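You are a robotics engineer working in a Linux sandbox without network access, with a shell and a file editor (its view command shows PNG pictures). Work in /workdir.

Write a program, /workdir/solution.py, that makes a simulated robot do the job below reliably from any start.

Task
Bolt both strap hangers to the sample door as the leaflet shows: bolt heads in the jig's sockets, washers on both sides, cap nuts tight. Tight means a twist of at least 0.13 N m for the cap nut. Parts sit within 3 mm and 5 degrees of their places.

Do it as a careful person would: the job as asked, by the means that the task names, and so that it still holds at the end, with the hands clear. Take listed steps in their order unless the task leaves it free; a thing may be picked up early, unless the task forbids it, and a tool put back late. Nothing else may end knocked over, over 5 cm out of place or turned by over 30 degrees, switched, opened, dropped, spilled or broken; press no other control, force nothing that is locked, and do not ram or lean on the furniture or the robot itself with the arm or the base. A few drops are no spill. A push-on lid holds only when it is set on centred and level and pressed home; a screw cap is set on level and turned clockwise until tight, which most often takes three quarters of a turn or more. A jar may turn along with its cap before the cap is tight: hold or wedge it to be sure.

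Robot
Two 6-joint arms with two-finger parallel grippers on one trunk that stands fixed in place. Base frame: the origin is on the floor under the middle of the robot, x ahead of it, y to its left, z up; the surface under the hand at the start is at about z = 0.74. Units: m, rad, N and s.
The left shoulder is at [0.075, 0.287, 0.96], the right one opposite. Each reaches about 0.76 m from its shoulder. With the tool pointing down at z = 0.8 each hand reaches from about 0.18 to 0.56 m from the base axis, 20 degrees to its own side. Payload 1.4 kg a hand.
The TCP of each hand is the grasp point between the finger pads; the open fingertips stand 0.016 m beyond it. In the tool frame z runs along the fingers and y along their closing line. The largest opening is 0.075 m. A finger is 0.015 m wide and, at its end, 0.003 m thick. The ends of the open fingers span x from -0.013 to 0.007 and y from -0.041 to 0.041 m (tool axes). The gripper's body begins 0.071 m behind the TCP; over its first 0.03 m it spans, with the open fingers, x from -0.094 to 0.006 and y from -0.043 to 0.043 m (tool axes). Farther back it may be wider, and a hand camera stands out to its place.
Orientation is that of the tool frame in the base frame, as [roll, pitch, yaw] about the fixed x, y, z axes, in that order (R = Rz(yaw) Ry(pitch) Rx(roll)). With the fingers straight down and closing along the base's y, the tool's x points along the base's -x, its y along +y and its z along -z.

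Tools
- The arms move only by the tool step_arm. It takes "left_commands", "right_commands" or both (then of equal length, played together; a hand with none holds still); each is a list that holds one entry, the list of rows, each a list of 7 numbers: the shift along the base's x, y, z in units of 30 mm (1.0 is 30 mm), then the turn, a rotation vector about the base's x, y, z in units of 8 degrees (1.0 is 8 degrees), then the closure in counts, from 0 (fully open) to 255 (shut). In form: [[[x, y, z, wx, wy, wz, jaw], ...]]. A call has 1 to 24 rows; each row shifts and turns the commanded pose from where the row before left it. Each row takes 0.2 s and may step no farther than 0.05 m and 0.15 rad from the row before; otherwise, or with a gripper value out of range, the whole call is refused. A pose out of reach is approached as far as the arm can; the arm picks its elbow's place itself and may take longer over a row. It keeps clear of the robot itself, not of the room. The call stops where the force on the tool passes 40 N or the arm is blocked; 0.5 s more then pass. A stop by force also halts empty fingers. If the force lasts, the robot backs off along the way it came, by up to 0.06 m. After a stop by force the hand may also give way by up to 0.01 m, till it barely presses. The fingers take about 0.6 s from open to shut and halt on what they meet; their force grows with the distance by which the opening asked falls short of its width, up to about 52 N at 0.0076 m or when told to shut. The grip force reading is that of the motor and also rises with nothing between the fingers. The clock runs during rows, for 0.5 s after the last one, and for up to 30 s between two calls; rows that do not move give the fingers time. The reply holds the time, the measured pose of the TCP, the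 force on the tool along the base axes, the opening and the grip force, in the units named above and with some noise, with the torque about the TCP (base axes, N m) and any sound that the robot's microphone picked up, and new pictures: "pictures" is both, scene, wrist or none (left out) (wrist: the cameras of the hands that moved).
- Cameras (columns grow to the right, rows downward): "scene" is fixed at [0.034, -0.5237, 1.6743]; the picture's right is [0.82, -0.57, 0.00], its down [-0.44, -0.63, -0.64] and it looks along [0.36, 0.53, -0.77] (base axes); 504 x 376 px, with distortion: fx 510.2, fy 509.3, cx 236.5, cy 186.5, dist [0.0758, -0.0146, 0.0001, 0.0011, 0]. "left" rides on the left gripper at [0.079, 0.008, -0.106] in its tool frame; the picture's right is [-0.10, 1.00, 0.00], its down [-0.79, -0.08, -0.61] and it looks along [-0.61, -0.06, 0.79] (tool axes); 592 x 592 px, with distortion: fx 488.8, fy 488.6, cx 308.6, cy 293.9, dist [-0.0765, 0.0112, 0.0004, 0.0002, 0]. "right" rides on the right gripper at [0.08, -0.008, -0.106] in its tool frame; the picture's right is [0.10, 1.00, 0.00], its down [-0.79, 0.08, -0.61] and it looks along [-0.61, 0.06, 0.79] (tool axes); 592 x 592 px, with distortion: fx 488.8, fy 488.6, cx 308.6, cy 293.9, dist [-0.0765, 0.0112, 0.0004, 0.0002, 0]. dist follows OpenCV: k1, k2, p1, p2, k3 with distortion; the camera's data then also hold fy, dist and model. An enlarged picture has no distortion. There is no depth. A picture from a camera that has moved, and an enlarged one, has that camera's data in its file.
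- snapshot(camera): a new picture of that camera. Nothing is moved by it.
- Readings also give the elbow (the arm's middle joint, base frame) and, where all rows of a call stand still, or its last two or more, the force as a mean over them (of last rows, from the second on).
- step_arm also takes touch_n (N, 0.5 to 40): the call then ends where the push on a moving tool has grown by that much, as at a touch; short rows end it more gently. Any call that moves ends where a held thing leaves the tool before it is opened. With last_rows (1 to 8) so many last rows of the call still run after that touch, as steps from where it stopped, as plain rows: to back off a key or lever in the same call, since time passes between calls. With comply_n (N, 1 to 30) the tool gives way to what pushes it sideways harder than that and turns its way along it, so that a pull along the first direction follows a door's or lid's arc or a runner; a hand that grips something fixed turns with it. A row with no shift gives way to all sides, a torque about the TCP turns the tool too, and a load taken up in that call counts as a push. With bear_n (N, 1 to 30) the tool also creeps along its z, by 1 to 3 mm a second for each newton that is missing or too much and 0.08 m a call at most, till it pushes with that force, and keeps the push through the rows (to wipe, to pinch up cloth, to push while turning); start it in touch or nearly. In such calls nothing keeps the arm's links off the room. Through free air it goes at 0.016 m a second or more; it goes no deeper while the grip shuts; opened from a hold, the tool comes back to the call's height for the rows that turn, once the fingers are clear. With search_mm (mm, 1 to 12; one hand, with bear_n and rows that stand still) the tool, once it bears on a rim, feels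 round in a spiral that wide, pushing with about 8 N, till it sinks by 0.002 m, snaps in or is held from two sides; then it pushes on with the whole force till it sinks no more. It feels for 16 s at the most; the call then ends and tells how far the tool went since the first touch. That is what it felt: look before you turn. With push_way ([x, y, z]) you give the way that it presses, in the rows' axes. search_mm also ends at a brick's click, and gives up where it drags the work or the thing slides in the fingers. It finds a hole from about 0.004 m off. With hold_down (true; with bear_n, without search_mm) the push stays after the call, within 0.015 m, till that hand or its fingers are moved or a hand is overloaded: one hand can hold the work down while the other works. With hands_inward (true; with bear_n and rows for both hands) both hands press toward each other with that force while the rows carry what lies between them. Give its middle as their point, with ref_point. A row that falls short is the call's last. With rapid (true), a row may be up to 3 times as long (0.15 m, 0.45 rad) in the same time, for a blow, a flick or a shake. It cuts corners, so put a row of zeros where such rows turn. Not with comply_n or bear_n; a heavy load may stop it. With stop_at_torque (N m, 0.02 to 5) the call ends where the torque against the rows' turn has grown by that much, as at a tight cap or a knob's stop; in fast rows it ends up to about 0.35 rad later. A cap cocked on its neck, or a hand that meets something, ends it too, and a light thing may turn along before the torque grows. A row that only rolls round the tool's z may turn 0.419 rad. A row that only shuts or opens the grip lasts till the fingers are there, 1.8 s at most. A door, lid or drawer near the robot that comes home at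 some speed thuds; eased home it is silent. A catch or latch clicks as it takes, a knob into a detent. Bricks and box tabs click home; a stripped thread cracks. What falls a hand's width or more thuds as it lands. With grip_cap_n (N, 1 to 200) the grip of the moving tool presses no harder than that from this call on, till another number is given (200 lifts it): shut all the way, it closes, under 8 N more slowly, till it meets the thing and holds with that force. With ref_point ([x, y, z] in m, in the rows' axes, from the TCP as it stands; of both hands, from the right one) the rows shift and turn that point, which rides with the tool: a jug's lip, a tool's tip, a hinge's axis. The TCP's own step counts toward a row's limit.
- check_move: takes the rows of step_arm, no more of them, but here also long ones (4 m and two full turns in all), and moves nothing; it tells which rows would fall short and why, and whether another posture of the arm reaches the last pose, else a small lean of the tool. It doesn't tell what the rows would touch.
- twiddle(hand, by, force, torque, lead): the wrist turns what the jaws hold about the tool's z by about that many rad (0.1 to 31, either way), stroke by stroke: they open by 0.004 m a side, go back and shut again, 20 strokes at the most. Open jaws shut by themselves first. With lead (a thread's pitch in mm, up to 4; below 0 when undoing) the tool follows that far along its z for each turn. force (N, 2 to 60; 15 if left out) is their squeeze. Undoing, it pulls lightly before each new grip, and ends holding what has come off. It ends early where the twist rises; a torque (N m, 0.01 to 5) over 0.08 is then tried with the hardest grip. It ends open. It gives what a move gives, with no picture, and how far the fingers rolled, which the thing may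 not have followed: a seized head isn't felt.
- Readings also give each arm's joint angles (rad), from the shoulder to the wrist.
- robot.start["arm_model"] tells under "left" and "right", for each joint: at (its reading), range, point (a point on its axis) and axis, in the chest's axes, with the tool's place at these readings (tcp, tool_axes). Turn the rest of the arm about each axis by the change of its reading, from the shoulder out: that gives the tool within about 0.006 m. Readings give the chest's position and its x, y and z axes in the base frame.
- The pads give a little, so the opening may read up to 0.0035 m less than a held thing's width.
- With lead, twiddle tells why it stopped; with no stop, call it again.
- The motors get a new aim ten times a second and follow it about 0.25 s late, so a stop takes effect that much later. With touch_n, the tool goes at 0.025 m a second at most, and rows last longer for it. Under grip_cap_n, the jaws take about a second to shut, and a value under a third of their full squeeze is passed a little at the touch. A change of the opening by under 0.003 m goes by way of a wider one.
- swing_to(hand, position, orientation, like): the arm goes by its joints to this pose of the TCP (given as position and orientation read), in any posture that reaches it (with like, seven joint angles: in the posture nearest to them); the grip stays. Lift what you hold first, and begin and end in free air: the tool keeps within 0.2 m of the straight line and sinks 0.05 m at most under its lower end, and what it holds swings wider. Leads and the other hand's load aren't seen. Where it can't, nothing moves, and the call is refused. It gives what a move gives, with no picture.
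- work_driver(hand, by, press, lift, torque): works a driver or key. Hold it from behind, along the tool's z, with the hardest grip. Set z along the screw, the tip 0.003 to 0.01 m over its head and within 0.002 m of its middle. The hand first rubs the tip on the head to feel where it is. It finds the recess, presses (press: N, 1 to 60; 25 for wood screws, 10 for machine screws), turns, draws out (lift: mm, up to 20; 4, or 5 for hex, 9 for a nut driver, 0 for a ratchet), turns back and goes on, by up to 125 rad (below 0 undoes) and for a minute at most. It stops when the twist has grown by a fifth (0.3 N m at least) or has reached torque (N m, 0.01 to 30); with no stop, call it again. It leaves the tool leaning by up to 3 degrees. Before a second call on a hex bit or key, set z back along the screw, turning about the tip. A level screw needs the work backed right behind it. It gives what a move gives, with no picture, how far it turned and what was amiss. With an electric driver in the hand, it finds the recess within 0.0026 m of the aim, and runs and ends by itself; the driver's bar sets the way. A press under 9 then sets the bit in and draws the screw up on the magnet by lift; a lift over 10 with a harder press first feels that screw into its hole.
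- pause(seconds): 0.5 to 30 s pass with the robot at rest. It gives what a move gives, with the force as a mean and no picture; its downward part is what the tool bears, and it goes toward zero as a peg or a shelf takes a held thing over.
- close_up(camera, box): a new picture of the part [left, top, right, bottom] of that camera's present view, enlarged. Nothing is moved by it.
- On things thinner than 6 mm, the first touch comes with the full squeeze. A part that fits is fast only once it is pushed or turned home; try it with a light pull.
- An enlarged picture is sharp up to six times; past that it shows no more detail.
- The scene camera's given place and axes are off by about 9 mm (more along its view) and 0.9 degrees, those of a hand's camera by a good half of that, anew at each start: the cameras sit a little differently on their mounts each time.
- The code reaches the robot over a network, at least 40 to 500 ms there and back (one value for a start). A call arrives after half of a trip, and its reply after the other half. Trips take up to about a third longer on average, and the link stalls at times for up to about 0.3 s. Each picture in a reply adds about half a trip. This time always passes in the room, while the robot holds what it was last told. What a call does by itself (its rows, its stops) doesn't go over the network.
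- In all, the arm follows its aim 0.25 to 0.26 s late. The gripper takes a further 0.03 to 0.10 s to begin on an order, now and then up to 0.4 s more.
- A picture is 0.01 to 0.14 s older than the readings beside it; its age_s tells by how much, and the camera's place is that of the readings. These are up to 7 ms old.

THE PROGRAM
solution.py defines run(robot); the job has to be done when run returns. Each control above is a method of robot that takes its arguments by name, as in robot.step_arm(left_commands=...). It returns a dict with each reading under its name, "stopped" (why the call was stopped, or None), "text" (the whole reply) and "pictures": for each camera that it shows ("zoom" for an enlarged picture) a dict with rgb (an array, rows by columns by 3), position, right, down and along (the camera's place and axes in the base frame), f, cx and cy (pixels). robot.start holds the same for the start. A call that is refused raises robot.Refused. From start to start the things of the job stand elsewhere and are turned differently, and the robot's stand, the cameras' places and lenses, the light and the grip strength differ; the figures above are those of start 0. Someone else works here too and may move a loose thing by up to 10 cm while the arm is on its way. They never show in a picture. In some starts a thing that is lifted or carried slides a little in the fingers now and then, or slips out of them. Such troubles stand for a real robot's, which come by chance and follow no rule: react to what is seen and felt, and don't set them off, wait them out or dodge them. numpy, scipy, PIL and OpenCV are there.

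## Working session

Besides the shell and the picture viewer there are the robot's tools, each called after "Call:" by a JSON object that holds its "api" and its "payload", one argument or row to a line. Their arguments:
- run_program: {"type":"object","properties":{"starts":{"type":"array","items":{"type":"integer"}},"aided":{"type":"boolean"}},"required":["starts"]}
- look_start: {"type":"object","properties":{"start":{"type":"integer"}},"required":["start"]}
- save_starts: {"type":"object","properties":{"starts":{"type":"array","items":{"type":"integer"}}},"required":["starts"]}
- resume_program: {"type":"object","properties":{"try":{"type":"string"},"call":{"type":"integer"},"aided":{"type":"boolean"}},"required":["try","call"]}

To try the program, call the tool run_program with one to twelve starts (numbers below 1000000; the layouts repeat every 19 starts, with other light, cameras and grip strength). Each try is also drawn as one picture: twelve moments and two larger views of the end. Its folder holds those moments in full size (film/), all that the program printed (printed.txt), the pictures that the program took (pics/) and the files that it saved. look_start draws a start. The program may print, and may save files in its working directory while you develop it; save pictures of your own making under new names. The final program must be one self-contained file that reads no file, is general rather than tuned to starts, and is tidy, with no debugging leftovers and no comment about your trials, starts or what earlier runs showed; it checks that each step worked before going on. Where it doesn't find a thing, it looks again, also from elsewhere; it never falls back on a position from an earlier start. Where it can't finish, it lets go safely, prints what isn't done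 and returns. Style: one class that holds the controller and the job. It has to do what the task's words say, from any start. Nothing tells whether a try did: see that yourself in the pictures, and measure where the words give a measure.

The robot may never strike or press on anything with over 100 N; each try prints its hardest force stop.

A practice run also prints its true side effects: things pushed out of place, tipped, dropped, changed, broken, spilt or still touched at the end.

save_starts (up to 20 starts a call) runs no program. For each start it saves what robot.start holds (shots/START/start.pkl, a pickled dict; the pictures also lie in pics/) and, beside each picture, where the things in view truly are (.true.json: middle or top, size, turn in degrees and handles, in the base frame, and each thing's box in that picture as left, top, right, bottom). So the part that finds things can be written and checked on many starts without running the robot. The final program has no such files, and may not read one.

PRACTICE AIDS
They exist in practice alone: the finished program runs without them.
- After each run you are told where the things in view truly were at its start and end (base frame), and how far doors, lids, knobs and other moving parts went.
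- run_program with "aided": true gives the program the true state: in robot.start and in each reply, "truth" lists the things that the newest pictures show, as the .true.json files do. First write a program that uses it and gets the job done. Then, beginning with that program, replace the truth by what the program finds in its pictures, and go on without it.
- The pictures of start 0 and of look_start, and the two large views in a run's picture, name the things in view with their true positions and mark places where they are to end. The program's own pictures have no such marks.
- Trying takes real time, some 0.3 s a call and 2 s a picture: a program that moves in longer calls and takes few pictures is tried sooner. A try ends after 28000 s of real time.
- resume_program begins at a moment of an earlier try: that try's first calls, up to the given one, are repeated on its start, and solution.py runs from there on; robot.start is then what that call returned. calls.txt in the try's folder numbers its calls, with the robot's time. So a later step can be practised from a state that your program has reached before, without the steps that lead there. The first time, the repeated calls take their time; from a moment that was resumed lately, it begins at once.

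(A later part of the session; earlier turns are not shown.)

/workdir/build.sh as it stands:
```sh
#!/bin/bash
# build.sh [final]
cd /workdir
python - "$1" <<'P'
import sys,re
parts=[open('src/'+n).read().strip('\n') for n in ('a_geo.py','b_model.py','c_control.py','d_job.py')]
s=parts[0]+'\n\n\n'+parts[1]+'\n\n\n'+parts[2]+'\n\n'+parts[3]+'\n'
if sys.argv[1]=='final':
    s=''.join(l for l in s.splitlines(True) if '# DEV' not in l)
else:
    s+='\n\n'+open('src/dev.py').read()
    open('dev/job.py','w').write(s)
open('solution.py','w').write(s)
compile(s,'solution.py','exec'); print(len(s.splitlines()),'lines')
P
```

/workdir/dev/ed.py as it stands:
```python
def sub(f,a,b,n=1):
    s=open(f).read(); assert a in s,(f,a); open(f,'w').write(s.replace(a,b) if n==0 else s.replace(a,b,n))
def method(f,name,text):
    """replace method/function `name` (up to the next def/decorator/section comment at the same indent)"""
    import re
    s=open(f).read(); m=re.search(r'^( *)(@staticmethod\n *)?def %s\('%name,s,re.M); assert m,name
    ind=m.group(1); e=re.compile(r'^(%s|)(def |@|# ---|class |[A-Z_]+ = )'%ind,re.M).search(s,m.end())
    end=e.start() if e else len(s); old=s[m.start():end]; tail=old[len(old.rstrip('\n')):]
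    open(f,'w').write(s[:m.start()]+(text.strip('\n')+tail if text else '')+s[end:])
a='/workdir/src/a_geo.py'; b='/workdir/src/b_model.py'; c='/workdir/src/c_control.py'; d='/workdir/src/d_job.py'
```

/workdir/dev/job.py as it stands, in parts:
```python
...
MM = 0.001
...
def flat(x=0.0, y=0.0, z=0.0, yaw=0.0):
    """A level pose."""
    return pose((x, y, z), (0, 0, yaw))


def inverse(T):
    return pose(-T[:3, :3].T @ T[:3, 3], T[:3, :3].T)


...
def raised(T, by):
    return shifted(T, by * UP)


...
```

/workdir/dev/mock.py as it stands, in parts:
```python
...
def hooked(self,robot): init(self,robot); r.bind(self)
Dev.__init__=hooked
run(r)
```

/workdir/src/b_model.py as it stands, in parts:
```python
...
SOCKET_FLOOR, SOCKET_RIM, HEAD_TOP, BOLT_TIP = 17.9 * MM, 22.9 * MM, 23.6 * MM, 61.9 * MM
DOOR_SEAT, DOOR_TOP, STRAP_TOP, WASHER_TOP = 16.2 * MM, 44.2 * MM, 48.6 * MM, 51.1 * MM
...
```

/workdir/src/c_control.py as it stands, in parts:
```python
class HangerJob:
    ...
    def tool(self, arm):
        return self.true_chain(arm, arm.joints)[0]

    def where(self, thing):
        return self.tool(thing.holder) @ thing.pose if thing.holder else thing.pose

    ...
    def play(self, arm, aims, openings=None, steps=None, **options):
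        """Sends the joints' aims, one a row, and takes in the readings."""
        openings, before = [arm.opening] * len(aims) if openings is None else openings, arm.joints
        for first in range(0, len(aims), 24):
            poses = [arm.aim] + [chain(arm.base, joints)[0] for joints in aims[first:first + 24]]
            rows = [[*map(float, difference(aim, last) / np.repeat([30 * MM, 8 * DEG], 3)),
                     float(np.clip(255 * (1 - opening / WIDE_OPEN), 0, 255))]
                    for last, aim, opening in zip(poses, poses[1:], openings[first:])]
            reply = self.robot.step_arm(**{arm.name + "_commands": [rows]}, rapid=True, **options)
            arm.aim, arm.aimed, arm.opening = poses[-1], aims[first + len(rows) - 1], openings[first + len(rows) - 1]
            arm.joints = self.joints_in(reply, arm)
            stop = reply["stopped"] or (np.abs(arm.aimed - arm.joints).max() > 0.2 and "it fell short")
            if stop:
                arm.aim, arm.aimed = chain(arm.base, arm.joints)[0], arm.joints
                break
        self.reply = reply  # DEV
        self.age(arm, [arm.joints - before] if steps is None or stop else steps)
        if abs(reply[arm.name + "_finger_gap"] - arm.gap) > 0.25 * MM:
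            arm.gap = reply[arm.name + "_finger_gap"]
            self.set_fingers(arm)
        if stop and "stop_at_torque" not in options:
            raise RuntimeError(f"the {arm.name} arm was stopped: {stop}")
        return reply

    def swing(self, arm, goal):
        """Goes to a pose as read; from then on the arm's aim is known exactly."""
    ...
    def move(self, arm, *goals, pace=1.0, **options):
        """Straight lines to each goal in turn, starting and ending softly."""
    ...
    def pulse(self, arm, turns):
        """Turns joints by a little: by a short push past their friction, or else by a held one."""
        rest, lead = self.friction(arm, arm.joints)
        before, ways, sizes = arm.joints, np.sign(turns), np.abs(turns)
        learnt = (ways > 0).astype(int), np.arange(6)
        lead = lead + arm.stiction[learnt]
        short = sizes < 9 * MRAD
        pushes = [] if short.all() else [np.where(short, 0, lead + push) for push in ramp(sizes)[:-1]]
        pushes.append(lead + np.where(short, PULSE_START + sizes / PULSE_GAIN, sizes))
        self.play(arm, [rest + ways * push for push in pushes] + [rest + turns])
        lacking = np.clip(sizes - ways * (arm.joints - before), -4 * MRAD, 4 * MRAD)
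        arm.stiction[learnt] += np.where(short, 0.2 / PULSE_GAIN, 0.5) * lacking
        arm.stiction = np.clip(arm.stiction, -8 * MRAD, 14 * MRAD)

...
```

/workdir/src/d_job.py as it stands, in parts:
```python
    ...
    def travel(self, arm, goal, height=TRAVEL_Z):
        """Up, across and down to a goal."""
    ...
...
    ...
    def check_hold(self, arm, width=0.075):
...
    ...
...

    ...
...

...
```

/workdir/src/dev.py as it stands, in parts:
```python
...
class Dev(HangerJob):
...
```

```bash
        return np.inf

    def travel(self, arm, goal, height=TRAVEL_Z):
        """Up, across and down to a goal."""
        start = self.tool(arm)
        if norm(difference(goal, start)[:2]) < 25 * MM:
            self.move(arm, goal)
        else:
            self.move(arm, *[raised(T, height - T[2, 3]) for T in (start, goal) if T[2, 3] < height - 5 * MM], goal,
                      pace=0.5 if arm.load[0] else 1)

    def park(self, arm):
        if norm(difference(arm.rest, self.tool(arm))[:3]) > 0.04:
            self.travel(arm, arm.rest)

    # ------------------------------------------------------------ finding

    def survey(self):
        """Finds the jig, the board, the door and the hangers."""
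        for arm in (self.left, self.right):
            self.swing(arm, arm.rest)
        yaws = np.arange(-36, 37, 4) * DEG
        wanted = [(self.board, (0.48, -0.2), 0), (self.jig, (0.55, 0.05), 0), (self.door, (0.46, 0.35), 0),
                  *[(hanger, (0.74, 0.35), np.pi / 2) for hanger in self.hangers]]
        views = [(self.right, 0.29, -0.22, 0), (self.right, 0.40, -0.03, 12), (self.left, 0.36, 0.35, 0),
                 (self.left, 0.50, 0.38, 10), (self.left, 0.42, 0.10, -8)]
        for arm, x, y, yaw in views:
            self.park(self.other(arm))
            self.travel(arm, grip_pose((x, y, VIEW_Z), yaw * DEG, 10 * DEG))
            picture = self.photograph(arm.camera)
            self.take_bearings(picture)
            for thing, centre, heading in wanted:
                if thing.pose is None and norm(np.subtract(centre, (x + 0.15, y))) < 0.15:
                    self.find(picture, thing, centre, 0.18, heading + yaws)
        for thing, centre, heading in wanted:
            if thing.pose is None:
                self.seek(thing, centre, 0.25, heading + 1.5 * yaws)
        self.park(self.left)
        self.look(self.overview)

    def seek(self, thing, centre, radius, yaws, askew=0.0):
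        """Looks for a thing around a centre, from as many places as it takes."""
        thing.pose = thing.holder = None
        arm = self.left if centre[1] > 0.05 else self.right
        self.park(self.other(arm))
        arm.opening, outward = WIDE_OPEN, self.bearing(arm, centre)
        for aside in ((0, 0), (0, -0.08), (0, 0.08), (-0.08, 0), (0.08, 0)):
            x, y = np.add(centre[:2], aside) - 0.15 * np.array([np.cos(outward), np.sin(outward)])
            self.travel(arm, grip_pose((np.clip(x, 0.25, 0.48), np.clip(y, -0.4, 0.38), VIEW_Z), outward, 10 * DEG))
            picture = self.photograph(arm.camera)
            self.take_bearings(picture)
            if self.find(picture, thing, centre, radius + norm(aside), yaws, askew):
                return
        raise LookupError(f"a {thing.kind} is not to be found")

    def portray(self, arm, part, width):
        middle = apply(self.where(part), part.solids[-1].middle * 0.6)
        return self.photograph(arm.camera, middle, None if part.kind in LOADS else width)

    def inspect(self, arm, part, width=0.075):
        picture = self.portray(arm, part, width)
        self.take_bearings(picture, [part])
        return self.match(picture, [part])

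    def measure_flats(self, arm, part):
        """Finds how a six-sided part is turned about its axis."""
        def twist(angle):
            self.assume(part, self.where(part) @ flat(yaw=angle), spread(0.1, 0.05, 0.1, 6), part, part.holder)

        picture = self.photograph(arm.camera, apply(self.where(part), 12 * MM * UP), 0.06)
        self.take_bearings(picture, [part])
        self.best_guess(picture, [part], [partial(twist, a) for a in np.array([0, -12, 12, -24, 24]) * DEG], 25, 0.4)

    def stand_by(self, arm, part):
        """Brings the other hand to where its camera sees a part's place from the side."""
        helper = self.other(arm)
        helper.opening = WIDE_OPEN
        if part is self.door:
            point, heading, lean = (-0.065, helper.side * 0.21, 0.10), 55 * DEG, 28 * DEG
        else:
            point, heading, lean = (-0.06, helper.side * 0.13, 0.13), 65 * DEG, 25 * DEG
        goal = self.jig.pose @ grip_pose(point, arm.side * heading, lean)
        if norm(difference(goal, self.tool(helper))[:3]) > 0.02:
            self.travel(helper, goal)
            self.look(helper.camera)
        self.watcher = helper

    def watch(self, part):
        """Looks at a part from the side, if a hand stands by for that, and tells whether it shows."""
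        if not self.watcher:
            return False
        if part is self.door:
            seen = self.look(self.watcher.camera, part)
            return self.look(self.overview, part, at=apply(self.jig.pose, BOLT_TIP * UP), width=0.33) or seen
        fingers = part.holder.fingers if part.holder else []
        return self.look(self.watcher.camera, part, *fingers, at=self.grip_point(part),
                         width=0.22 if part.kind in LOADS else 0.11)

    # ------------------------------------------------------------ handling

    def pick(self, arm, part, T):
        """Picks a part up, with a lean that also serves at T."""
        def grip(height=0.0):
            point = self.grip_point(part) + lying * 2.5 * MM * UP
            return advanced(grip_pose(point, heading, lean), -height * self.sinking(arm, point))

        at, width = self.where(part), GRIP_WIDTHS[part.kind]
        heading, lying = self.heading(arm, part, at), part.kind == "washer" and part.on_board is None
        lean = max(self.lean_for(arm, part, at), self.lean_for(arm, part, T) + (part.kind in LOADS) * at[2, 0])
        if lean == np.inf:
            raise LookupError(f"a {part.kind} lies out of reach")
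        self.note("PICK", arm.name, part.kind, at[:3, 3] / MM, round(heading / DEG), round(lean / DEG))  # DEV
        arm.opening, arm.stiction, self.watcher = width + 16 * MM, 0.7 * arm.stiction, None
        self.park(self.other(arm))
        self.travel(arm, raised(grip(), 40 * MM))
        self.doubt(part, spread(0.5, 0.05, 0.1, 0))
        if not self.inspect(arm, part, 0.14):
            raise RuntimeError(f"a {part.kind} is not where it was")
        if part.kind == "nut":
            self.measure_flats(arm, part)
            heading += wrap(yaw_of(self.where(part)) - heading, 60 * DEG)
        self.move(arm, grip(8 * MM))
        for _ in range(3):
            if not self.inspect(arm, part):
                raise RuntimeError(f"a {part.kind} is not where it was")
            if not self.trim(arm, np.eye(4), grip(7 * MM), spread(1, 3.5, 2, 2)):
                break
        self.lower(arm, self.tool(arm)[2, 3] - grip()[2, 3] + lying * 2 * MM)
        if not lying:
            self.trim(arm, np.eye(4), grip(), spread(1.5, 2, 3, 3), 4)
        self.set_jaws(arm, width - (12 if part.kind in LOADS else 5) * MM, rows=5)
        self.assume(part, self.where(part), spread(0.7, 0.15, 1.5, 2), part, arm)
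        part.pose[1, 3] -= self.grip_point(part, part.pose)[1]
        arm.held, part.on_board = part, None
        self.check_hold(arm)
        self.move(arm, raised(self.tool(arm), 30 * MM), pace=0.25)
        self.check_hold(arm)
        if part.kind == "bolt":
            self.measure_flats(arm, part)

    def grips(self, arm):
        return bool(arm.held) and arm.gap > GRIP_WIDTHS[arm.held.kind] - 4 * MM

    def check_hold(self, arm, width=0.075):
        """Sees where the held part is; it may have slid in the fingers, or out of them."""
        part = arm.held
        if not self.grips(arm):
            raise RuntimeError(f"a {part.kind} is not in the hand")
        picture = self.portray(arm, part, width)
        self.take_bearings(picture)
        slides = [partial(self.doubt, part, spreads, pose(self.grip_point(part, np.eye(4))))
                  for spreads in (spread(0.05, 0.15, 0.2, 0.1), spread(0.3, 2, 1.5, 0.5), spread(0.7, 5, 4, 2))]
        seen = self.best_guess(picture, [part], slides[:1], 25, 0.68) or self.best_guess(picture, [part], slides, 60, 0.4)
        if not (self.watch(part) or seen):
            raise RuntimeError(f"a {part.kind} does not show in the hand")
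        weight, centre = LOADS.get(part.kind, NO_LOAD)
        arm.load = weight, apply(part.pose, centre)

    def carry(self, arm, T, height=TRAVEL_Z):
        self.travel(arm, T @ inverse(arm.held.pose), height)
        self.check_hold(arm, 0.16)

    def facing(self, arm, T, period=None):
        """The turn of T about its z, by whole periods if given, that has the holding hand point outward."""
        off = wrap(self.bearing(arm, T[:3, 3]) - heading_of(T @ inverse(arm.held.pose)))
        return off - wrap(off, period) if period else off

    def lower_to(self, arm, height):
        self.lower(arm, self.where(arm.held)[2, 3] - height)

    def let_go(self, arm, T, spreads, like=None):
        """Opens the hand, lifts it clear, and tells whether the part has settled at T."""
        part, arm.load = arm.held, NO_LOAD
        if part.kind in LOADS:
            self.set_jaws(arm, arm.opening)
        self.set_jaws(arm, GRIP_WIDTHS[part.kind] + 14 * MM, rows=5)
        self.assume(part, T, spreads, like)
        arm.held = None
        self.move(arm, raised(self.tool(arm), 25 * MM), pace=0.4)
        T0 = inverse(self.where(self.jig)) @ T  # DEV
        seen = [self.inspect(arm, part, 0.09), self.watch(part)]
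        self.note("RESULT", part.kind, seen, difference(inverse(self.where(self.jig)) @ self.where(part), T0) / spread(1, 1, 1, 1))  # DEV
        return any(seen)

    def lay_down(self, arm, part):
        """Sets a part down on the bench in front of the jig, where either hand can take it."""
        T = self.jig.pose @ LAY_BYS.get(part.kind, LAY_BYS["bolt"])
        if not arm.held:
            self.pick(arm, part, T)
        if part.kind not in LOADS:
            T = T @ flat(yaw=self.facing(arm, T))
        self.carry(arm, raised(T, 12 * MM))
        self.trim(arm, part.pose, raised(T, 10 * MM), spread(8, 6, 2, 10), 4)
        self.lower_to(arm, T[2, 3] - 2 * MM)
        T = shifted(T, difference(self.where(part), T)[:3] * (1, 1, 0))
        if not self.let_go(arm, T, spread(2.5, 0.1, 0.2, 3)) and part.kind not in LOADS:
            raise RuntimeError(f"a {part.kind} is not where it was set down")
        if part.kind in LOADS:
            self.seek(part, T[:3, 3], 0.05, yaw_of(T) + np.arange(-20, 21, 4) * DEG)

    def take(self, arm, part, T):
        """Gets a part into a hand, by way of the other one where it lies too far off."""
        if arm.held:
            return
        leans = [self.lean_for(hand, part, self.where(part)) for hand in (arm, self.other(arm))]
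        if self.other(arm).held or leans[0] > max(37 * DEG, leans[1]):
            self.lay_down(self.other(arm), part)
        self.pick(arm, part, T)

    def fetch(self, hanger):
        """Pinches a far hanger's strap from the side, which reaches farther, and drags it near on its wheel."""
        def pinch(at, back=0.0):
            return at @ flat(y=back) @ pose(rotation=(20 * DEG, 0, 0)) @ SIDEWAYS

        def spot():
            return flat(*apply(self.where(hanger), (50 * MM, edge, 2.2 * MM)), heading + np.pi / 2)

        arm, at = self.left, self.where(hanger)
        outward, across = self.bearing(arm, self.grip_point(hanger)), yaw_of(at) - np.pi / 2
        heading = across + np.clip(np.clip(across, outward, outward + 20 * DEG) - across, -25 * DEG, 25 * DEG)
        for edge in np.array([-5, -1, 3, 6]) * MM:
            if self.elbow_at(arm, pinch(spot())) > 0.8:
                break
        if not self.elbow_at(arm, pinch(spot())):
            raise LookupError("a hanger lies out of reach")
        self.note("FETCH", at[:3, 3] / MM, round(across / DEG), round(heading / DEG), edge / MM, self.elbow_at(arm, pinch(spot())))  # DEV
        arm.opening, self.watcher = 24 * MM, None
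        self.park(self.right)
        self.travel(arm, raised(pinch(spot(), 50 * MM), 20 * MM))
        for back, tolerance, tries in ((34 * MM, spread(3, 1.5, 2, 2), 8), (0.0, spread(4, 2, 3, 3), 3)):
            if not self.look(arm.camera, hanger):
                raise RuntimeError("a hanger is not where it was")
            self.move(arm, pinch(spot(), back), pace=0.3)
            self.look(arm.camera, hanger)
            self.trim(arm, np.eye(4), pinch(spot(), back), tolerance, tries)
        start = spot()
        end = flat(0.54, 0.35, start[2, 3], 70 * DEG)
        laid = end @ inverse(start) @ self.where(hanger)
        self.attach(hanger, arm, inverse(start @ SIDEWAYS) @ self.where(hanger), spread(3, 0.5, 1.5, 4))
        arm.load = LOADS["hanger"][0] / 2, np.zeros(3)
        self.set_jaws(arm, 0, rows=8)
        if arm.gap < 3 * MM:
            raise RuntimeError("a hanger is not in the hand")
        self.photograph(arm.camera)  # DEV
        self.move(arm, *[pinch(at @ pose(13 * MM * UP, (0, 5 * DEG, 0))) for at in (start, end)], pace=0.35)
        self.photograph(arm.camera)  # DEV
        self.move(arm, pinch(raised(end, 6 * MM)), pace=0.3)
        arm.load = NO_LOAD
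        self.set_jaws(arm, 14 * MM)
        arm.opening = 22 * MM
        self.assume(hanger, laid, spread(8, 0.3, 0.5, 6))
        self.move(arm, pinch(end))
        self.photograph(arm.camera)  # DEV
        self.move(arm, pinch(end, 45 * MM), raised(pinch(end, 50 * MM), 40 * MM), pace=0.4)
        self.seek(hanger, laid[:3, 3], 0.05, yaw_of(laid) + np.arange(-28, 29, 4) * DEG)
        self.note("LAID", difference(self.where(hanger), laid) / spread(1, 1, 1, 1))  # DEV

    # ------------------------------------------------------------ fitting

    def seat(self, part, height=None, yaw=0.0):
        """A part's place in the jig, or a pose at another height over it."""
        return self.jig.pose @ flat(*part.place[:2, 3], part.place[2, 3] if height is None else height, yaw)

    def bolt_for(self, part):
        return min((t for t in self.things if t.kind == "bolt"), key=lambda t: norm((t.place - part.place)[:2, 3]))

    def on_bolt(self, part, height, yaw=0.0):
        """A level pose for a washer or nut on its bolt, which may lean a little."""
        point = apply(self.where(self.bolt_for(part)), (height - SOCKET_FLOOR) * UP)
        return pose(point, self.seat(part, yaw=yaw)[:3, :3])

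    def in_place(self, part):
        off = difference(self.where(part), self.seat(part))
        askew = norm(off[3:]) if part.kind in LOADS else tilt_of(self.where(part))
        return not part.holder and norm(off[:3]) < 3 * MM and askew < 5 * DEG

    def line_up(self, arm, target, tolerance, clearance=5 * MM):
        """Brings the held part to just over a target, a function that gives the part's pose there."""
        def hover(height):
            return advanced(target(), -height * self.sinking(arm, target()[:3, 3]))

        part = arm.held
        self.move(arm, hover(clearance + MM) @ inverse(part.pose), pace=0.5)
        for count in range(8):
            self.check_hold(arm)
            if not self.trim(arm, part.pose, hover(clearance), tolerance * (1 + 0.2 * count), 6):
                return
        raise RuntimeError(f"a {part.kind} can't be lined up")

    def thread_on(self, arm, target, tolerance, depth):
        """Lowers the held part through the target until it has gone in; where it catches, tries anew."""
        for _ in range(5):
            self.line_up(arm, target, tolerance)
            self.lower_to(arm, target()[2, 3] - depth - 2.5 * MM)
            self.check_hold(arm)
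            T = self.where(arm.held)
            self.note("sunk", difference(T, target()) / spread(1, 1, 1, 1))  # DEV
            height = T[2, 3] - target()[2, 3]
            if height < -depth:
                return
            if not self.watcher:
                # One camera tells distance poorly; the height at which the part caught tells it better.
                sight = T[:3, 3] - self.where(arm.camera)[:3, 3]
                shift = -sight / sight[2] * np.clip(0.7 * height, -MM, MM)
                arm.held.pose = inverse(self.tool(arm)) @ shifted(T, shift)
        raise RuntimeError(f"a {arm.held.kind} does not go into its place")

    def set_down(self, arm, tolerance):
        """Lowers a part that is on the bolts to its place, in steps whose arcs stay near the plumb line."""
        part, last = arm.held, False
        for _ in range(7):
            T, corners = self.where(part), part.solids[0].corners
            height = T[2, 3] - self.seat(part)[2, 3]
            room = (apply(T, corners) - apply(self.seat(part), corners))[:, 2].min()
            self.note("room", room / MM, difference(T, self.seat(part)) / spread(1, 1, 1, 1))  # DEV
            if room < (4.5 if last else 1.5) * MM:
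                return
            last = room < 8 * MM
            step = room + 2 * MM if last else np.clip(room - 5 * MM, 5 * MM, 12 * MM)
            ahead = room if last else step / 2
            goal = advanced(raised(self.seat(part), height - ahead), -ahead * self.sinking(arm, T[:3, 3]))
            self.trim(arm, part.pose, goal, tolerance, 3)
            self.lower_to(arm, T[2, 3] - step)
            self.check_hold(arm)
        raise RuntimeError(f"a {part.kind} does not go down on its bolts")

    def leave(self, arm, T, spreads, like):
        kind = arm.held.kind
        if not self.let_go(arm, T, spreads, like):
            raise RuntimeError(f"a {kind} does not show in its place")

    def fit_bolt(self, arm, bolt):
        self.take(arm, bolt, self.seat(bolt))
        yaw = self.facing(arm, self.seat(bolt), 60 * DEG)
        self.carry(arm, self.seat(bolt, SOCKET_RIM + 25 * MM, yaw))
        self.thread_on(arm, partial(self.seat, bolt, SOCKET_RIM - 0.5 * MM, yaw), spread(0.6, 2, 2, 2), 1.8 * MM)
        self.leave(arm, self.seat(bolt, yaw=yaw), spread(0.3, 0.1, 0.2, 3), self.jig)

    def fit_washer(self, arm, washer):
        self.take(arm, washer, self.on_bolt(washer, BOLT_TIP))
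        yaw = self.facing(arm, self.seat(washer))
        if self.door.place is not None:
            self.stand_by(arm, washer)
        self.carry(arm, self.on_bolt(washer, BOLT_TIP + 25 * MM, yaw))
        self.thread_on(arm, partial(self.on_bolt, washer, BOLT_TIP - 1.2 * MM, yaw), spread(0.5, 2, 4, 10), 1.5 * MM)
        self.leave(arm, self.on_bolt(washer, washer.place[2, 3], yaw), spread(0.7, 0.3, 1, 0), self.bolt_for(washer))

    def unsettle_bolts(self):
        for thing in self.things:
            if thing.kind == "bolt":
                self.doubt(thing, spread(0.1, 0.05, 0.6, 0))

    def fit_door(self, arm, door):
        self.take(arm, door, self.seat(door, BOLT_TIP))
        self.stand_by(arm, door)
        self.carry(arm, self.seat(door, BOLT_TIP + 22 * MM), 0.89)
        self.thread_on(arm, partial(self.seat, door, BOLT_TIP - 11 * MM), spread(0.9, 2.5, 1.2, 0.4), 4 * MM)
        self.set_down(arm, spread(1.2, 4, 1.5, 0.5))
        self.unsettle_bolts()
        self.leave(arm, self.seat(door), spread(1, 0.5, 0.3, 0.5), self.jig)

    def fit_hanger(self, arm, hanger):
        if not hanger.holder and all(self.lean_for(hand, hanger, hanger.pose) > 37 * DEG for hand in (self.left, self.right)):
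            self.fetch(hanger)
        self.take(arm, hanger, self.seat(hanger, BOLT_TIP))
        self.carry(arm, self.seat(hanger, BOLT_TIP + 30 * MM))
        self.stand_by(arm, hanger)
        self.thread_on(arm, partial(self.seat, hanger, BOLT_TIP - 1.2 * MM), spread(0.7, 2, 2, 0.8), 3 * MM)
        self.set_down(arm, spread(1.5, 4, 3, 2))
        self.unsettle_bolts()
        self.leave(arm, self.seat(hanger), spread(1, 0.5, 0.3, 1), self.jig)

    def fit_nut(self, arm, nut):
        self.take(arm, nut, self.on_bolt(nut, BOLT_TIP))
        yaw = self.facing(arm, self.seat(nut)) + 30 * DEG
        self.stand_by(arm, nut)
        self.carry(arm, self.on_bolt(nut, BOLT_TIP + 25 * MM, yaw))
        self.start_nut(arm, nut, partial(self.on_bolt, nut, BOLT_TIP - 0.3 * MM, yaw))
        self.screw_down(arm, nut)

    def start_nut(self, arm, nut, target):
        """Sets the held nut on its bolt and turns it, until a light pull no longer lifts it off."""
        for _ in range(5):
            self.line_up(arm, target, spread(0.45, 2, 3, 10), 4 * MM)
            self.lower_to(arm, target()[2, 3] - 2.5 * MM)
            self.check_hold(arm)
            self.note("sunk", difference(self.where(nut), target()) / spread(1, 1, 1, 1))  # DEV
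            self.follow(arm, [target() @ flat(z=-2 * MM, yaw=-60 * DEG * share) @ inverse(nut.pose) for share in eased(12)])
            self.check_hold(arm)  # DEV
            self.note("turned", difference(self.where(nut), target()) / spread(1, 1, 1, 1))  # DEV
            self.lower(arm, -6 * MM)
            self.check_hold(arm)
            self.note("pulled", difference(self.where(nut), target()) / spread(1, 1, 1, 1))  # DEV
            if self.where(nut)[2, 3] < target()[2, 3] + 3 * MM:
                return
        raise RuntimeError("a nut does not take the thread")

    def twist(self, arm, nut, grip, angle, rate, opening, **options):
        """Turns the hand about a nut's axis, and the nut's pose along with it; gives how far, and the reply."""
        shares = eased(int(abs(angle) / rate) + 1)
        reply = self.follow(arm, [nut.pose @ flat(yaw=angle * share) @ grip for share in shares], opening, **options)
        turned = yaw_of(inverse(nut.pose) @ self.tool(arm) @ inverse(grip))
        sunk = np.clip(nut.pose[2, 3] - self.seat(nut)[2, 3], 0, max(0, -turned) * PITCH / (2 * np.pi))
        self.assume(nut, nut.pose @ flat(z=-sunk, yaw=turned), spread(0.1, 0.1, 0, 0), nut)
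        return turned, reply

    def screw_down(self, arm, nut):
        """Turns a nut down, a sixth of a turn with each stroke, until it is tight."""
        grip = grip_pose(self.grip_point(nut, np.eye(4)), 0, np.pi - tilt_of(self.tool(arm)))
        yaw = heading_of(self.tool(arm)) - yaw_of(self.jig.pose)
        self.assume(nut, self.on_bolt(nut, BOLT_TIP - 0.5 * MM, yaw), spread(0.3, 0.3, 0.2, 0), self.bolt_for(nut))
        arm.held, total, stops = None, 0.0, 0
        for count in range(70):
            stroke = wrap(yaw_of(nut.pose) - self.bearing(arm, nut.pose[:3, 3])) + 30 * DEG
            if stroke < 20 * DEG:
                stroke += self.twist(arm, nut, grip, 60 * DEG, 11 * DEG, 32 * MM)[0]
                if count % 6 == 0:
                    seen = self.inspect(arm, nut, 0.1), self.watch(nut)
                    self.note("NUT", count, seen, difference(self.where(nut), self.seat(nut))[:3] / MM)  # DEV
            if self.stepwise and total > 36 * 60 * DEG:  # DEV
                if self.tighten(arm, nut, grip, stroke):  # DEV
                    break  # DEV
                continue  # DEV
            rate = (7 if count < 3 or total > 35 * 60 * DEG else 11) * DEG
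            turned, reply = self.twist(arm, nut, raised(grip, -MM), -stroke, rate, 13 * MM, stop_at_torque=self.stop)
            total -= turned
            self.note("STROKE", count, "%.1f %.1f" % (turned / DEG, total / DEG / 60), reply[arm.name + "_torque"], reply[arm.name + "_wrist_force"], "gap %.1f" % (arm.gap / MM), reply["stopped"])  # DEV
            if arm.gap < 14.5 * MM:
                raise RuntimeError("a nut is not on its bolt")
            stops = stops + 1 if reply["stopped"] else 0
            if stops and total > 36 * 60 * DEG or stops > 4:
                self.tighten(arm, nut, grip, 30 * DEG)  # DEV
                break
        self.set_jaws(arm, 32 * MM)
        self.move(arm, raised(self.tool(arm), 40 * MM), pace=0.4)
        self.swing(arm, arm.aim)
        self.doubt(nut, spread(0.3, 1, 0.2, 5))
        seen = self.inspect(arm, nut, 0.1), self.watch(nut)
        self.note("RESULT nut", seen, difference(self.where(nut), self.seat(nut))[:3] / MM)  # DEV

    # ------------------------------------------------------------ the job

    def get_clear(self):
        """Draws both hands back from whatever they touch; one that holds no part opens first."""
        self.watcher = None
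        for arm in (self.left, self.right):
            if not self.grips(arm):
                arm.held, arm.load = None, NO_LOAD
                self.set_jaws(arm, max(arm.opening, min(arm.gap + 16 * MM, WIDE_OPEN)))
            tool = self.tool(arm)
            back = tool if arm.held else tool @ flat(z=-40 * MM)
            self.move(arm, back, raised(back, max(TRAVEL_Z - back[2, 3], 0)), pace=0.4)
            self.swing(arm, arm.aim)

    def regain(self, part):
        """Gets both hands clear after a setback, and finds the part again unless it is still held."""
        T = self.where(part)
        self.get_clear()
        if not (self.left.held or self.right.held):
            yaws = yaw_of(T) + np.arange(-48, 49, 4) * DEG if part.kind in LOADS else [yaw_of(T)]
            self.seek(part, T[:3, 3], 0.15, yaws, 2)

    def persist(self, arm, part):
        """Fits a part, and starts over from wherever a setback has left it."""
        fit = {"bolt": self.fit_bolt, "washer": self.fit_washer, "door": self.fit_door,
               "hanger": self.fit_hanger, "nut": self.fit_nut}[part.kind]
        for attempt in range(3):
            try:
                if attempt:
                    self.regain(part)
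                if not self.in_place(part):
                    fit(arm, part)
                return
            except (RuntimeError, self.robot.Refused) as setback:
                self.note("SETBACK", setback)  # DEV
        raise LookupError(f"a {part.kind} could not be fitted")

    def assign(self, kind, place):
        """The arm for a place, and the part for it: the left arm gets the small parts nearest to it."""
        arm = self.right if place[1, 3] < 0 else self.left
        parts = sorted((t for t in self.things if t.kind == kind and t.place is None),
                       key=lambda part: norm((part.pose - self.left.base)[:2, 3]))
        part = parts[0 if arm is self.left or kind in LOADS else -1]
        part.place = place
        return arm, part


def run(robot):
    HangerJob(robot).work()
E
cat > tmp/e2.py <<'E'
import sys; sys.path.insert(0,'/workdir/dev')
from ed import *
sub(b,'TRAVEL_Z = 0.87\n','''TRAVEL_Z, VIEW_Z = 0.87, 0.97
# Free places on the bench, in the jig's frame, where a part can wait.
LAY_BYS = {"bolt": flat(-0.218, -0.025), "hanger": flat(-0.273, -0.065, 0, 55 * DEG) @ ON_WHEEL}
''')
sub(b,'TOOL_DOWN =','''# The tool with its fingertips at the origin, pointing along -y and closing along z.
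SIDEWAYS = pose((0, 16 * MM, 0), np.array([[-1, 0, 0], [0, 0, -1], [0, -1, 0.0]]))
TOOL_DOWN =''')
sub(b,'NO_LOAD =','SIX_SIDED = ("bolt", "nut")\nNO_LOAD =')
sub(c,'        self.things = []\n','        self.things, self.watcher = [], None\n')
sub(c,"        arm.errors[SAG] = USUAL_SAG\n","        arm.errors[SAG] = USUAL_SAG\n        arm.rest = grip_pose((0.27, 0.36 * side, 0.95), 0, 0)\n")
v='/workdir/src/dev.py'
method(v,'tighten','''
    def tighten(self, arm, nut, grip, most):
        """Steps of 3 degrees with a fixed aim; tells whether the limit was reached."""
        self.photograph(arm.camera, self.grip_point(nut), .1)
        self.set_jaws(arm, self.final_opening)
        T, p, done = nut.pose, self.grip_point(nut), False
        for k in range(1, int(most / (3 * DEG)) + 1):
            r = self.follow(arm, [T @ flat(yaw=-3 * (k - .5) * DEG) @ grip, T @ flat(yaw=-3 * k * DEG) @ grip], stop_at_torque=5)
            lag = self.friction(arm, self.last_path[-1])[0] - self.friction(arm, arm.joints)[0]
            w = np.linalg.solve(jacobian(self.true_chain(arm, arm.joints)[1], p).T, STIFFNESS * lag)
            turned = yaw_of(inverse(T) @ self.tool(arm) @ inverse(grip))
            self.note('TIGHT', 3 * k, 'turned %.1f' % (turned / DEG), 'lag', (lag / MRAD).round(), 'wrench', w, r[arm.name + '_torque'], 'gap %.1f' % (arm.gap / MM), r[arm.name + '_finger_force'], r['stopped'])
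            done = w[5] < -self.limit or bool(r['stopped'])
            if done: break
        self.assume(nut, T @ flat(yaw=turned), np.zeros(6), nut)
        self.photograph(arm.camera, self.grip_point(nut), .1)
        return done
''')
method(v,'pick','''
    def pick(self, arm, part, *a, **k):
        super().pick(arm, part, *a, **k)
        self.note(' in hand', part.pose[:3, 3] / MM, 'tilt %.1f' % (tilt_of(self.where(part)) / DEG))
''')
sub(v,'''        reply = super().play(arm, aims, openings, steps, **options)
''','''        try:
            reply = super().play(arm, aims, openings, steps, **options)
        except RuntimeError:
            self.note('TEXT', kind, len(aims), (aims[-1] - arm.joints) / MRAD, self.reply['text'].replace('\\n', ' | ')[:1500])
            raise
''')
sub(v,"if any(w in l.lower() for w in ('sound', 'thud', 'click', 'crack', 'heard'))]","if not l.startswith(('clock', 'left', 'right', 'chest')) and l not in self.usual]\n        if self.calls < 5: self.usual.update(extra)")
sub(v,"        os.makedirs('ov', exist_ok=True)\n","        os.makedirs('ov', exist_ok=True); self.usual = set()\n")
sub(v,"('robot', 'moves', 'shown')","('robot', 'moves', 'shown', 'reply')")
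E
python tmp/e2.py; cat > src/scenario.py <<'E'
def scenario(job, start):
    job.survey(); job.flush(); job.report()
    bad = set()
    for step, (kind, places) in enumerate(STEPS):
        for i, place in enumerate(places):
            if step > 3 and np.sign(place[1, 3]) in bad: continue
            k = (i + start) % 4
            job.stepwise, job.stop, job.limit, job.final_opening = [(1, .2, .8, .013), (0, .2, .8, .013), (0, .3, .8, .013), (0, .2, 3, 0)][k]
            arm, part = job.assign(kind, place)
            try:
                job.persist(arm, part)
            except LookupError as e:
                job.note('GAVE UP', e)
                if step < 3: return
                if step == 3: bad.add(np.sign(place[1, 3]))
                for a in (job.left, job.right):
                    job.park(a); job.set_jaws(a, .075); a.held, a.load = None, NO_LOAD
                part.pose = part.holder = None
        job.checkpoint('step%d' % step)
    job.park(job.left); job.park(job.right)
E
./build.sh; sed -n 1,12p runs/016_start21/calls.txt | cut -c1-200; grep -n "right_elbow" -B3 -A6 runs/015_start2/log.txt | cut -c1-200 | head -30; python -c "
import pickle; s=pickle.load(open('shots/0/start.pkl','rb')); print(s['text'][:1500]); print(s.keys())"
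```

```text
1714 lines
1 1.5 s swing_to
2 2.8 s swing_to
3 5.1 s step_arm
4 5.3 s snapshot
5 12.0 s step_arm
6 12.3 s snapshot
7 18.0 s step_arm
8 19.9 s step_arm
9 20.1 s snapshot
10 25.3 s step_arm
11 25.5 s snapshot
12 33.3 s step_arm
171-138 177s   pic 138 right f1050 finger:0.83 table:0.82 nut:0.86[-0.,,0.,-0.1]
172-139 180s   move right 12 miss mrad [-2.43 -6.43 -2.67  6.95 -4.59 -6.39] mm [ 0.28 -0.73  3.66]
173-139 180s 518, 0.916, 0.0, 1.131, 0.681, 1.744, 0.527]
174:right_elbow: [0.259, -0.1859, 1.1211]
175-right joints allow a turn about the tool's z of: [1.396, -2.618]
176-chest position: [-0.0, 0.0002, 0.9598]
177-chest axes: [[1.0, 0.0, 0.0], [0.0, 1.0, 0.0], [0.0, 0.0, 1.0]]
178-140 180s NUT turned 0 [ -0.35   0.22  43.89   0.66 -12.97   1.52] [-0.22 -0.04  0.16  0.2   0.29 66.12]
179-140 180s   pic 140 right f778 finger:0.84 table:0.84 nut:0.77[,0.1,0.1,-0.2]
180-141 182s   set_jaws [-1.9  0.1 -1.5  0.4 -0.5 -0.1] gap 31.9 grip 0.1
clock: 0.0
left_position: [0.2571, 0.09, 1.0025]
left_orientation: [-3.14, 0.002, 3.13]
left_wrist_force: [-0.4, 0.0, -0.2]
left_torque: [0.04, 0.01, -0.01]
left_finger_gap: 0.075
left_finger_force: 0.0
left_joint angles: [0.717, 0.185, 0.0, 1.534, 1.421, 1.571, 0.705]
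left_elbow: [0.112, 0.2549, 1.22]
right_position: [0.2394, -0.4938, 0.9577]
right_orientation: [-3.14, -0.002, 3.131]
right_wrist_force: [-0.4, 0.5, 0.2]
right_torque: [-0.05, -0.02, 0.02]
right_finger_gap: 0.075
right_finger_force: 0.1
right_joint angles: [-0.714, 0.094, 0.0, 1.815, 1.23, 1.573, -0.703]
right_elbow: [0.0938, -0.33, 1.2229]
chest position: [0.0001, -0.0001, 0.9599]
chest axes: [[1.0, -0.0002, 0.0], [0.0002, 1.0, 0.0], [0.0, 0.0, 1.0]]
dict_keys(['stopped', 'text', 'clock', 'left_position', 'left_orientation', 'left_wrist_force', 'left_torque', 'left_finger_gap', 'left_finger_force', 'left_joint angles', 'left_elbow', 'right_position', 'right_orientation', 'right_wrist_force', 'right_torque', 'right_finger_gap', 'right_finger_force', 'right_joint angles', 'right_elbow', 'chest position', 'chest axes', 'pictures', 'arm_model'])
```

```bash
cd /workdir && cat > tmp/e3.py <<'E'
import sys; sys.path.insert(0,'/workdir/dev')
from ed import *
method(d,'carry','''
    def carry(self, arm, T, height=TRAVEL_Z, watched=False):
        self.travel(arm, T @ inverse(arm.held.pose), height)
        if watched:
            self.stand_by(arm, arm.held)
        self.check_hold(arm, 0.16)
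''')
sub(d,'''        if self.door.place is not None:
            self.stand_by(arm, washer)
        self.carry(arm, self.on_bolt(washer, BOLT_TIP + 25 * MM, yaw))''','''        self.carry(arm, self.on_bolt(washer, BOLT_TIP + 25 * MM, yaw), watched=washer.place[2, 3] > DOOR_TOP)''')
sub(d,'''        self.carry(arm, self.seat(hanger, BOLT_TIP + 30 * MM))
        self.stand_by(arm, hanger)
''','''        self.carry(arm, self.seat(hanger, BOLT_TIP + 30 * MM), watched=True)
''')
sub(d,'''        self.stand_by(arm, nut)
        self.carry(arm, self.on_bolt(nut, BOLT_TIP + 25 * MM, yaw))''','''        self.carry(arm, self.on_bolt(nut, BOLT_TIP + 25 * MM, yaw), watched=True)''')
sub(d,'''            back = tool if arm.held else tool @ flat(z=-40 * MM)
            self.move(arm, back, raised(back, max(TRAVEL_Z - back[2, 3], 0)), pace=0.4)
''','''            if tool[2, 3] < TRAVEL_Z:
                back = tool if arm.held else tool @ flat(z=-40 * MM)
                self.move(arm, back, raised(back, max(TRAVEL_Z - back[2, 3], 0)), pace=0.4)
''')
sub(c,"+ [rest + turns])","+ [rest + np.where(short, 0, turns)])")
sub(c,'''        if stop and "stop_at_torque" not in options:
''','''        if stop and not reply["stopped"]:
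            self.swing(arm, arm.aim)
        if stop and "stop_at_torque" not in options:
''')
sub('/workdir/dev/mock.py','Dev.__init__=hooked','Dev.__init__=hooked\nlow=Dev.lower; Dev.lower=lambda s,a,d: low(s,a,d) if d>0 else None')
E
python tmp/e3.py; ./build.sh; (timeout 1500 python dev/mock.py 11 > tmp/m11.txt 2>&1 &); timeout 570 python dev/mock.py 12 2>&1 | tail; grep -vE "^[0-9]+ [0-9]+s   (pic|move|pulse|lower|set_jaws)|trim|  lower" tmp/m_start12/log.txt | cut -c1-170 | tail -50
```

```text
1715 lines
calls 1581 clock 2778.099999999725 real 484 cpu 678
1498 2550s STROKE 36 -60.1 37.1 [-0.02, -0.02, -0.01] [-0.7, -0.1, -0.5] gap 16.5 None
1500 2557s STROKE 37 -60.1 38.1 [-0.02, -0.02, -0.01] [-0.7, -0.1, -0.5] gap 16.5 None
1502 2563s STROKE 38 -60.1 39.1 [-0.02, -0.02, -0.01] [-0.7, -0.1, -0.5] gap 16.5 None
1504 2570s STROKE 39 -60.1 40.1 [-0.02, -0.02, -0.01] [-0.7, -0.1, -0.5] gap 16.5 None
1506 2576s STROKE 40 -60.1 41.1 [-0.02, -0.02, -0.01] [-0.7, -0.1, -0.5] gap 16.5 None
1508 2582s STROKE 41 -60.1 42.1 [-0.02, -0.02, -0.01] [-0.7, -0.1, -0.5] gap 16.5 None
1511 2585s NUT 42 (np.float64(19.324902639826092), np.True_) [-0.26  0.19 -0.03]
1512 2589s STROKE 42 -60.1 43.1 [-0.02, -0.02, -0.01] [-0.7, -0.1, -0.5] gap 16.5 None
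1514 2596s STROKE 43 -60.2 44.1 [-0.02, -0.02, -0.01] [-0.7, -0.1, -0.5] gap 16.5 None
1516 2602s STROKE 44 -60.1 45.1 [-0.02, -0.02, -0.01] [-0.7, -0.1, -0.5] gap 16.5 None
1518 2609s STROKE 45 -60.1 46.1 [-0.02, -0.02, -0.01] [-0.7, -0.1, -0.5] gap 16.5 None
1520 2615s STROKE 46 -60.1 47.1 [-0.02, -0.02, -0.01] [-0.7, -0.1, -0.5] gap 16.5 None
1522 2621s STROKE 47 -60.1 48.1 [-0.02, -0.02, -0.01] [-0.7, -0.1, -0.5] gap 16.5 None
1525 2624s NUT 48 (np.float64(19.262140926909467), np.True_) [-0.24  0.19 -0.05]
1526 2628s STROKE 48 -60.1 49.1 [-0.02, -0.02, -0.01] [-0.7, -0.1, -0.5] gap 16.5 None
1528 2635s STROKE 49 -60.1 50.1 [-0.02, -0.02, -0.01] [-0.7, -0.1, -0.5] gap 16.5 None
1530 2641s STROKE 50 -60.1 51.1 [-0.02, -0.02, -0.01] [-0.7, -0.1, -0.5] gap 16.5 None
1532 2648s STROKE 51 -60.1 52.1 [-0.02, -0.02, -0.01] [-0.7, -0.1, -0.5] gap 16.5 None
1534 2654s STROKE 52 -60.1 53.1 [-0.02, -0.02, -0.01] [-0.7, -0.1, -0.5] gap 16.5 None
1536 2660s STROKE 53 -60.1 54.1 [-0.02, -0.02, -0.01] [-0.7, -0.1, -0.5] gap 16.5 None
1539 2663s NUT 54 (np.float64(19.247862772005856), np.True_) [-0.22  0.18 -0.06]
1540 2667s STROKE 54 -60.1 55.1 [-0.02, -0.02, -0.01] [-0.7, -0.1, -0.5] gap 16.5 None
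1542 2674s STROKE 55 -60.1 56.1 [-0.02, -0.02, -0.01] [-0.7, -0.1, -0.5] gap 16.5 None
1544 2680s STROKE 56 -60.1 57.1 [-0.02, -0.02, -0.01] [-0.7, -0.1, -0.5] gap 16.5 None
1546 2687s STROKE 57 -60.1 58.1 [-0.02, -0.02, -0.01] [-0.7, -0.1, -0.5] gap 16.5 None
1548 2693s STROKE 58 -60.1 59.1 [-0.02, -0.02, -0.01] [-0.7, -0.1, -0.5] gap 16.5 None
1550 2699s STROKE 59 -60.1 60.1 [-0.02, -0.02, -0.01] [-0.7, -0.1, -0.5] gap 16.5 None
1553 2702s NUT 60 (np.float64(19.245197844373074), np.True_) [-0.18  0.18 -0.07]
1554 2706s STROKE 60 -60.1 61.1 [-0.02, -0.02, -0.01] [-0.7, -0.1, -0.5] gap 16.5 None
1556 2713s STROKE 61 -60.1 62.1 [-0.02, -0.02, -0.01] [-0.7, -0.1, -0.5] gap 16.5 None
1558 2719s STROKE 62 -60.1 63.1 [-0.02, -0.02, -0.01] [-0.7, -0.1, -0.5] gap 16.5 None
1560 2726s STROKE 63 -60.1 64.1 [-0.02, -0.02, -0.01] [-0.7, -0.1, -0.5] gap 16.5 None
1562 2732s STROKE 64 -60.1 65.1 [-0.02, -0.02, -0.01] [-0.7, -0.1, -0.5] gap 16.5 None
1564 2738s STROKE 65 -60.1 66.1 [-0.02, -0.02, -0.01] [-0.7, -0.1, -0.5] gap 16.5 None
1567 2741s NUT 66 (np.float64(19.242723402470457), np.True_) [-0.16  0.18 -0.08]
1568 2745s STROKE 66 -60.1 67.1 [-0.02, -0.02, -0.01] [-0.7, -0.1, -0.5] gap 16.5 None
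1570 2752s STROKE 67 -60.1 68.1 [-0.02, -0.02, -0.01] [-0.7, -0.1, -0.5] gap 16.5 None
1572 2758s STROKE 68 -60.1 69.1 [-0.02, -0.02, -0.01] [-0.7, -0.1, -0.5] gap 16.5 None
1574 2765s STROKE 69 -60.1 70.1 [-0.02, -0.02, -0.01] [-0.7, -0.1, -0.5] gap 16.5 None
1577 2768s swing right [-0.  0.  0. -0. -0. -0.] None
1579 2768s RESULT nut (np.float64(23.691730346018197), np.True_) [-0.2   0.14 -0.08]
1579 2768s CHECKPOINT step5
1581 2778s jig (array([564.09,  56.39, 739.97]), np.float64(-0.1))
1581 2778s board (array([ 487.42, -217.63,  740.03]), np.float64(-0.3))
1581 2778s door (array([519.18,  56.35, 756.28]), np.float64(-0.1))
1581 2778s hanger (array([563.75, -43.42, 784.47]), np.float64(-0.2))
1581 2778s hanger None
1581 2778s left offset [-1.84  1.32 -0.63 -8.44 -7.54 -8.17] sag [ 0.    1.08  0.58  9.37 11.18  0.  ] base [-1.19 -0.28 -0.4  -0.44 -0.24 -0.14] mount [-0.92  1.13 -1.27
1581 2778s right offset [ 3.65 -4.7  -0.66 -4.93  6.92 10.37] sag [ 0.    1.4   0.44  8.87 10.52 -0.  ] base [ 0.61  0.09 -1.44  1.16 -0.12  0.3 ] mount [-1.51 -1.11 -0.5
1581 2778s CHECKPOINT end
```

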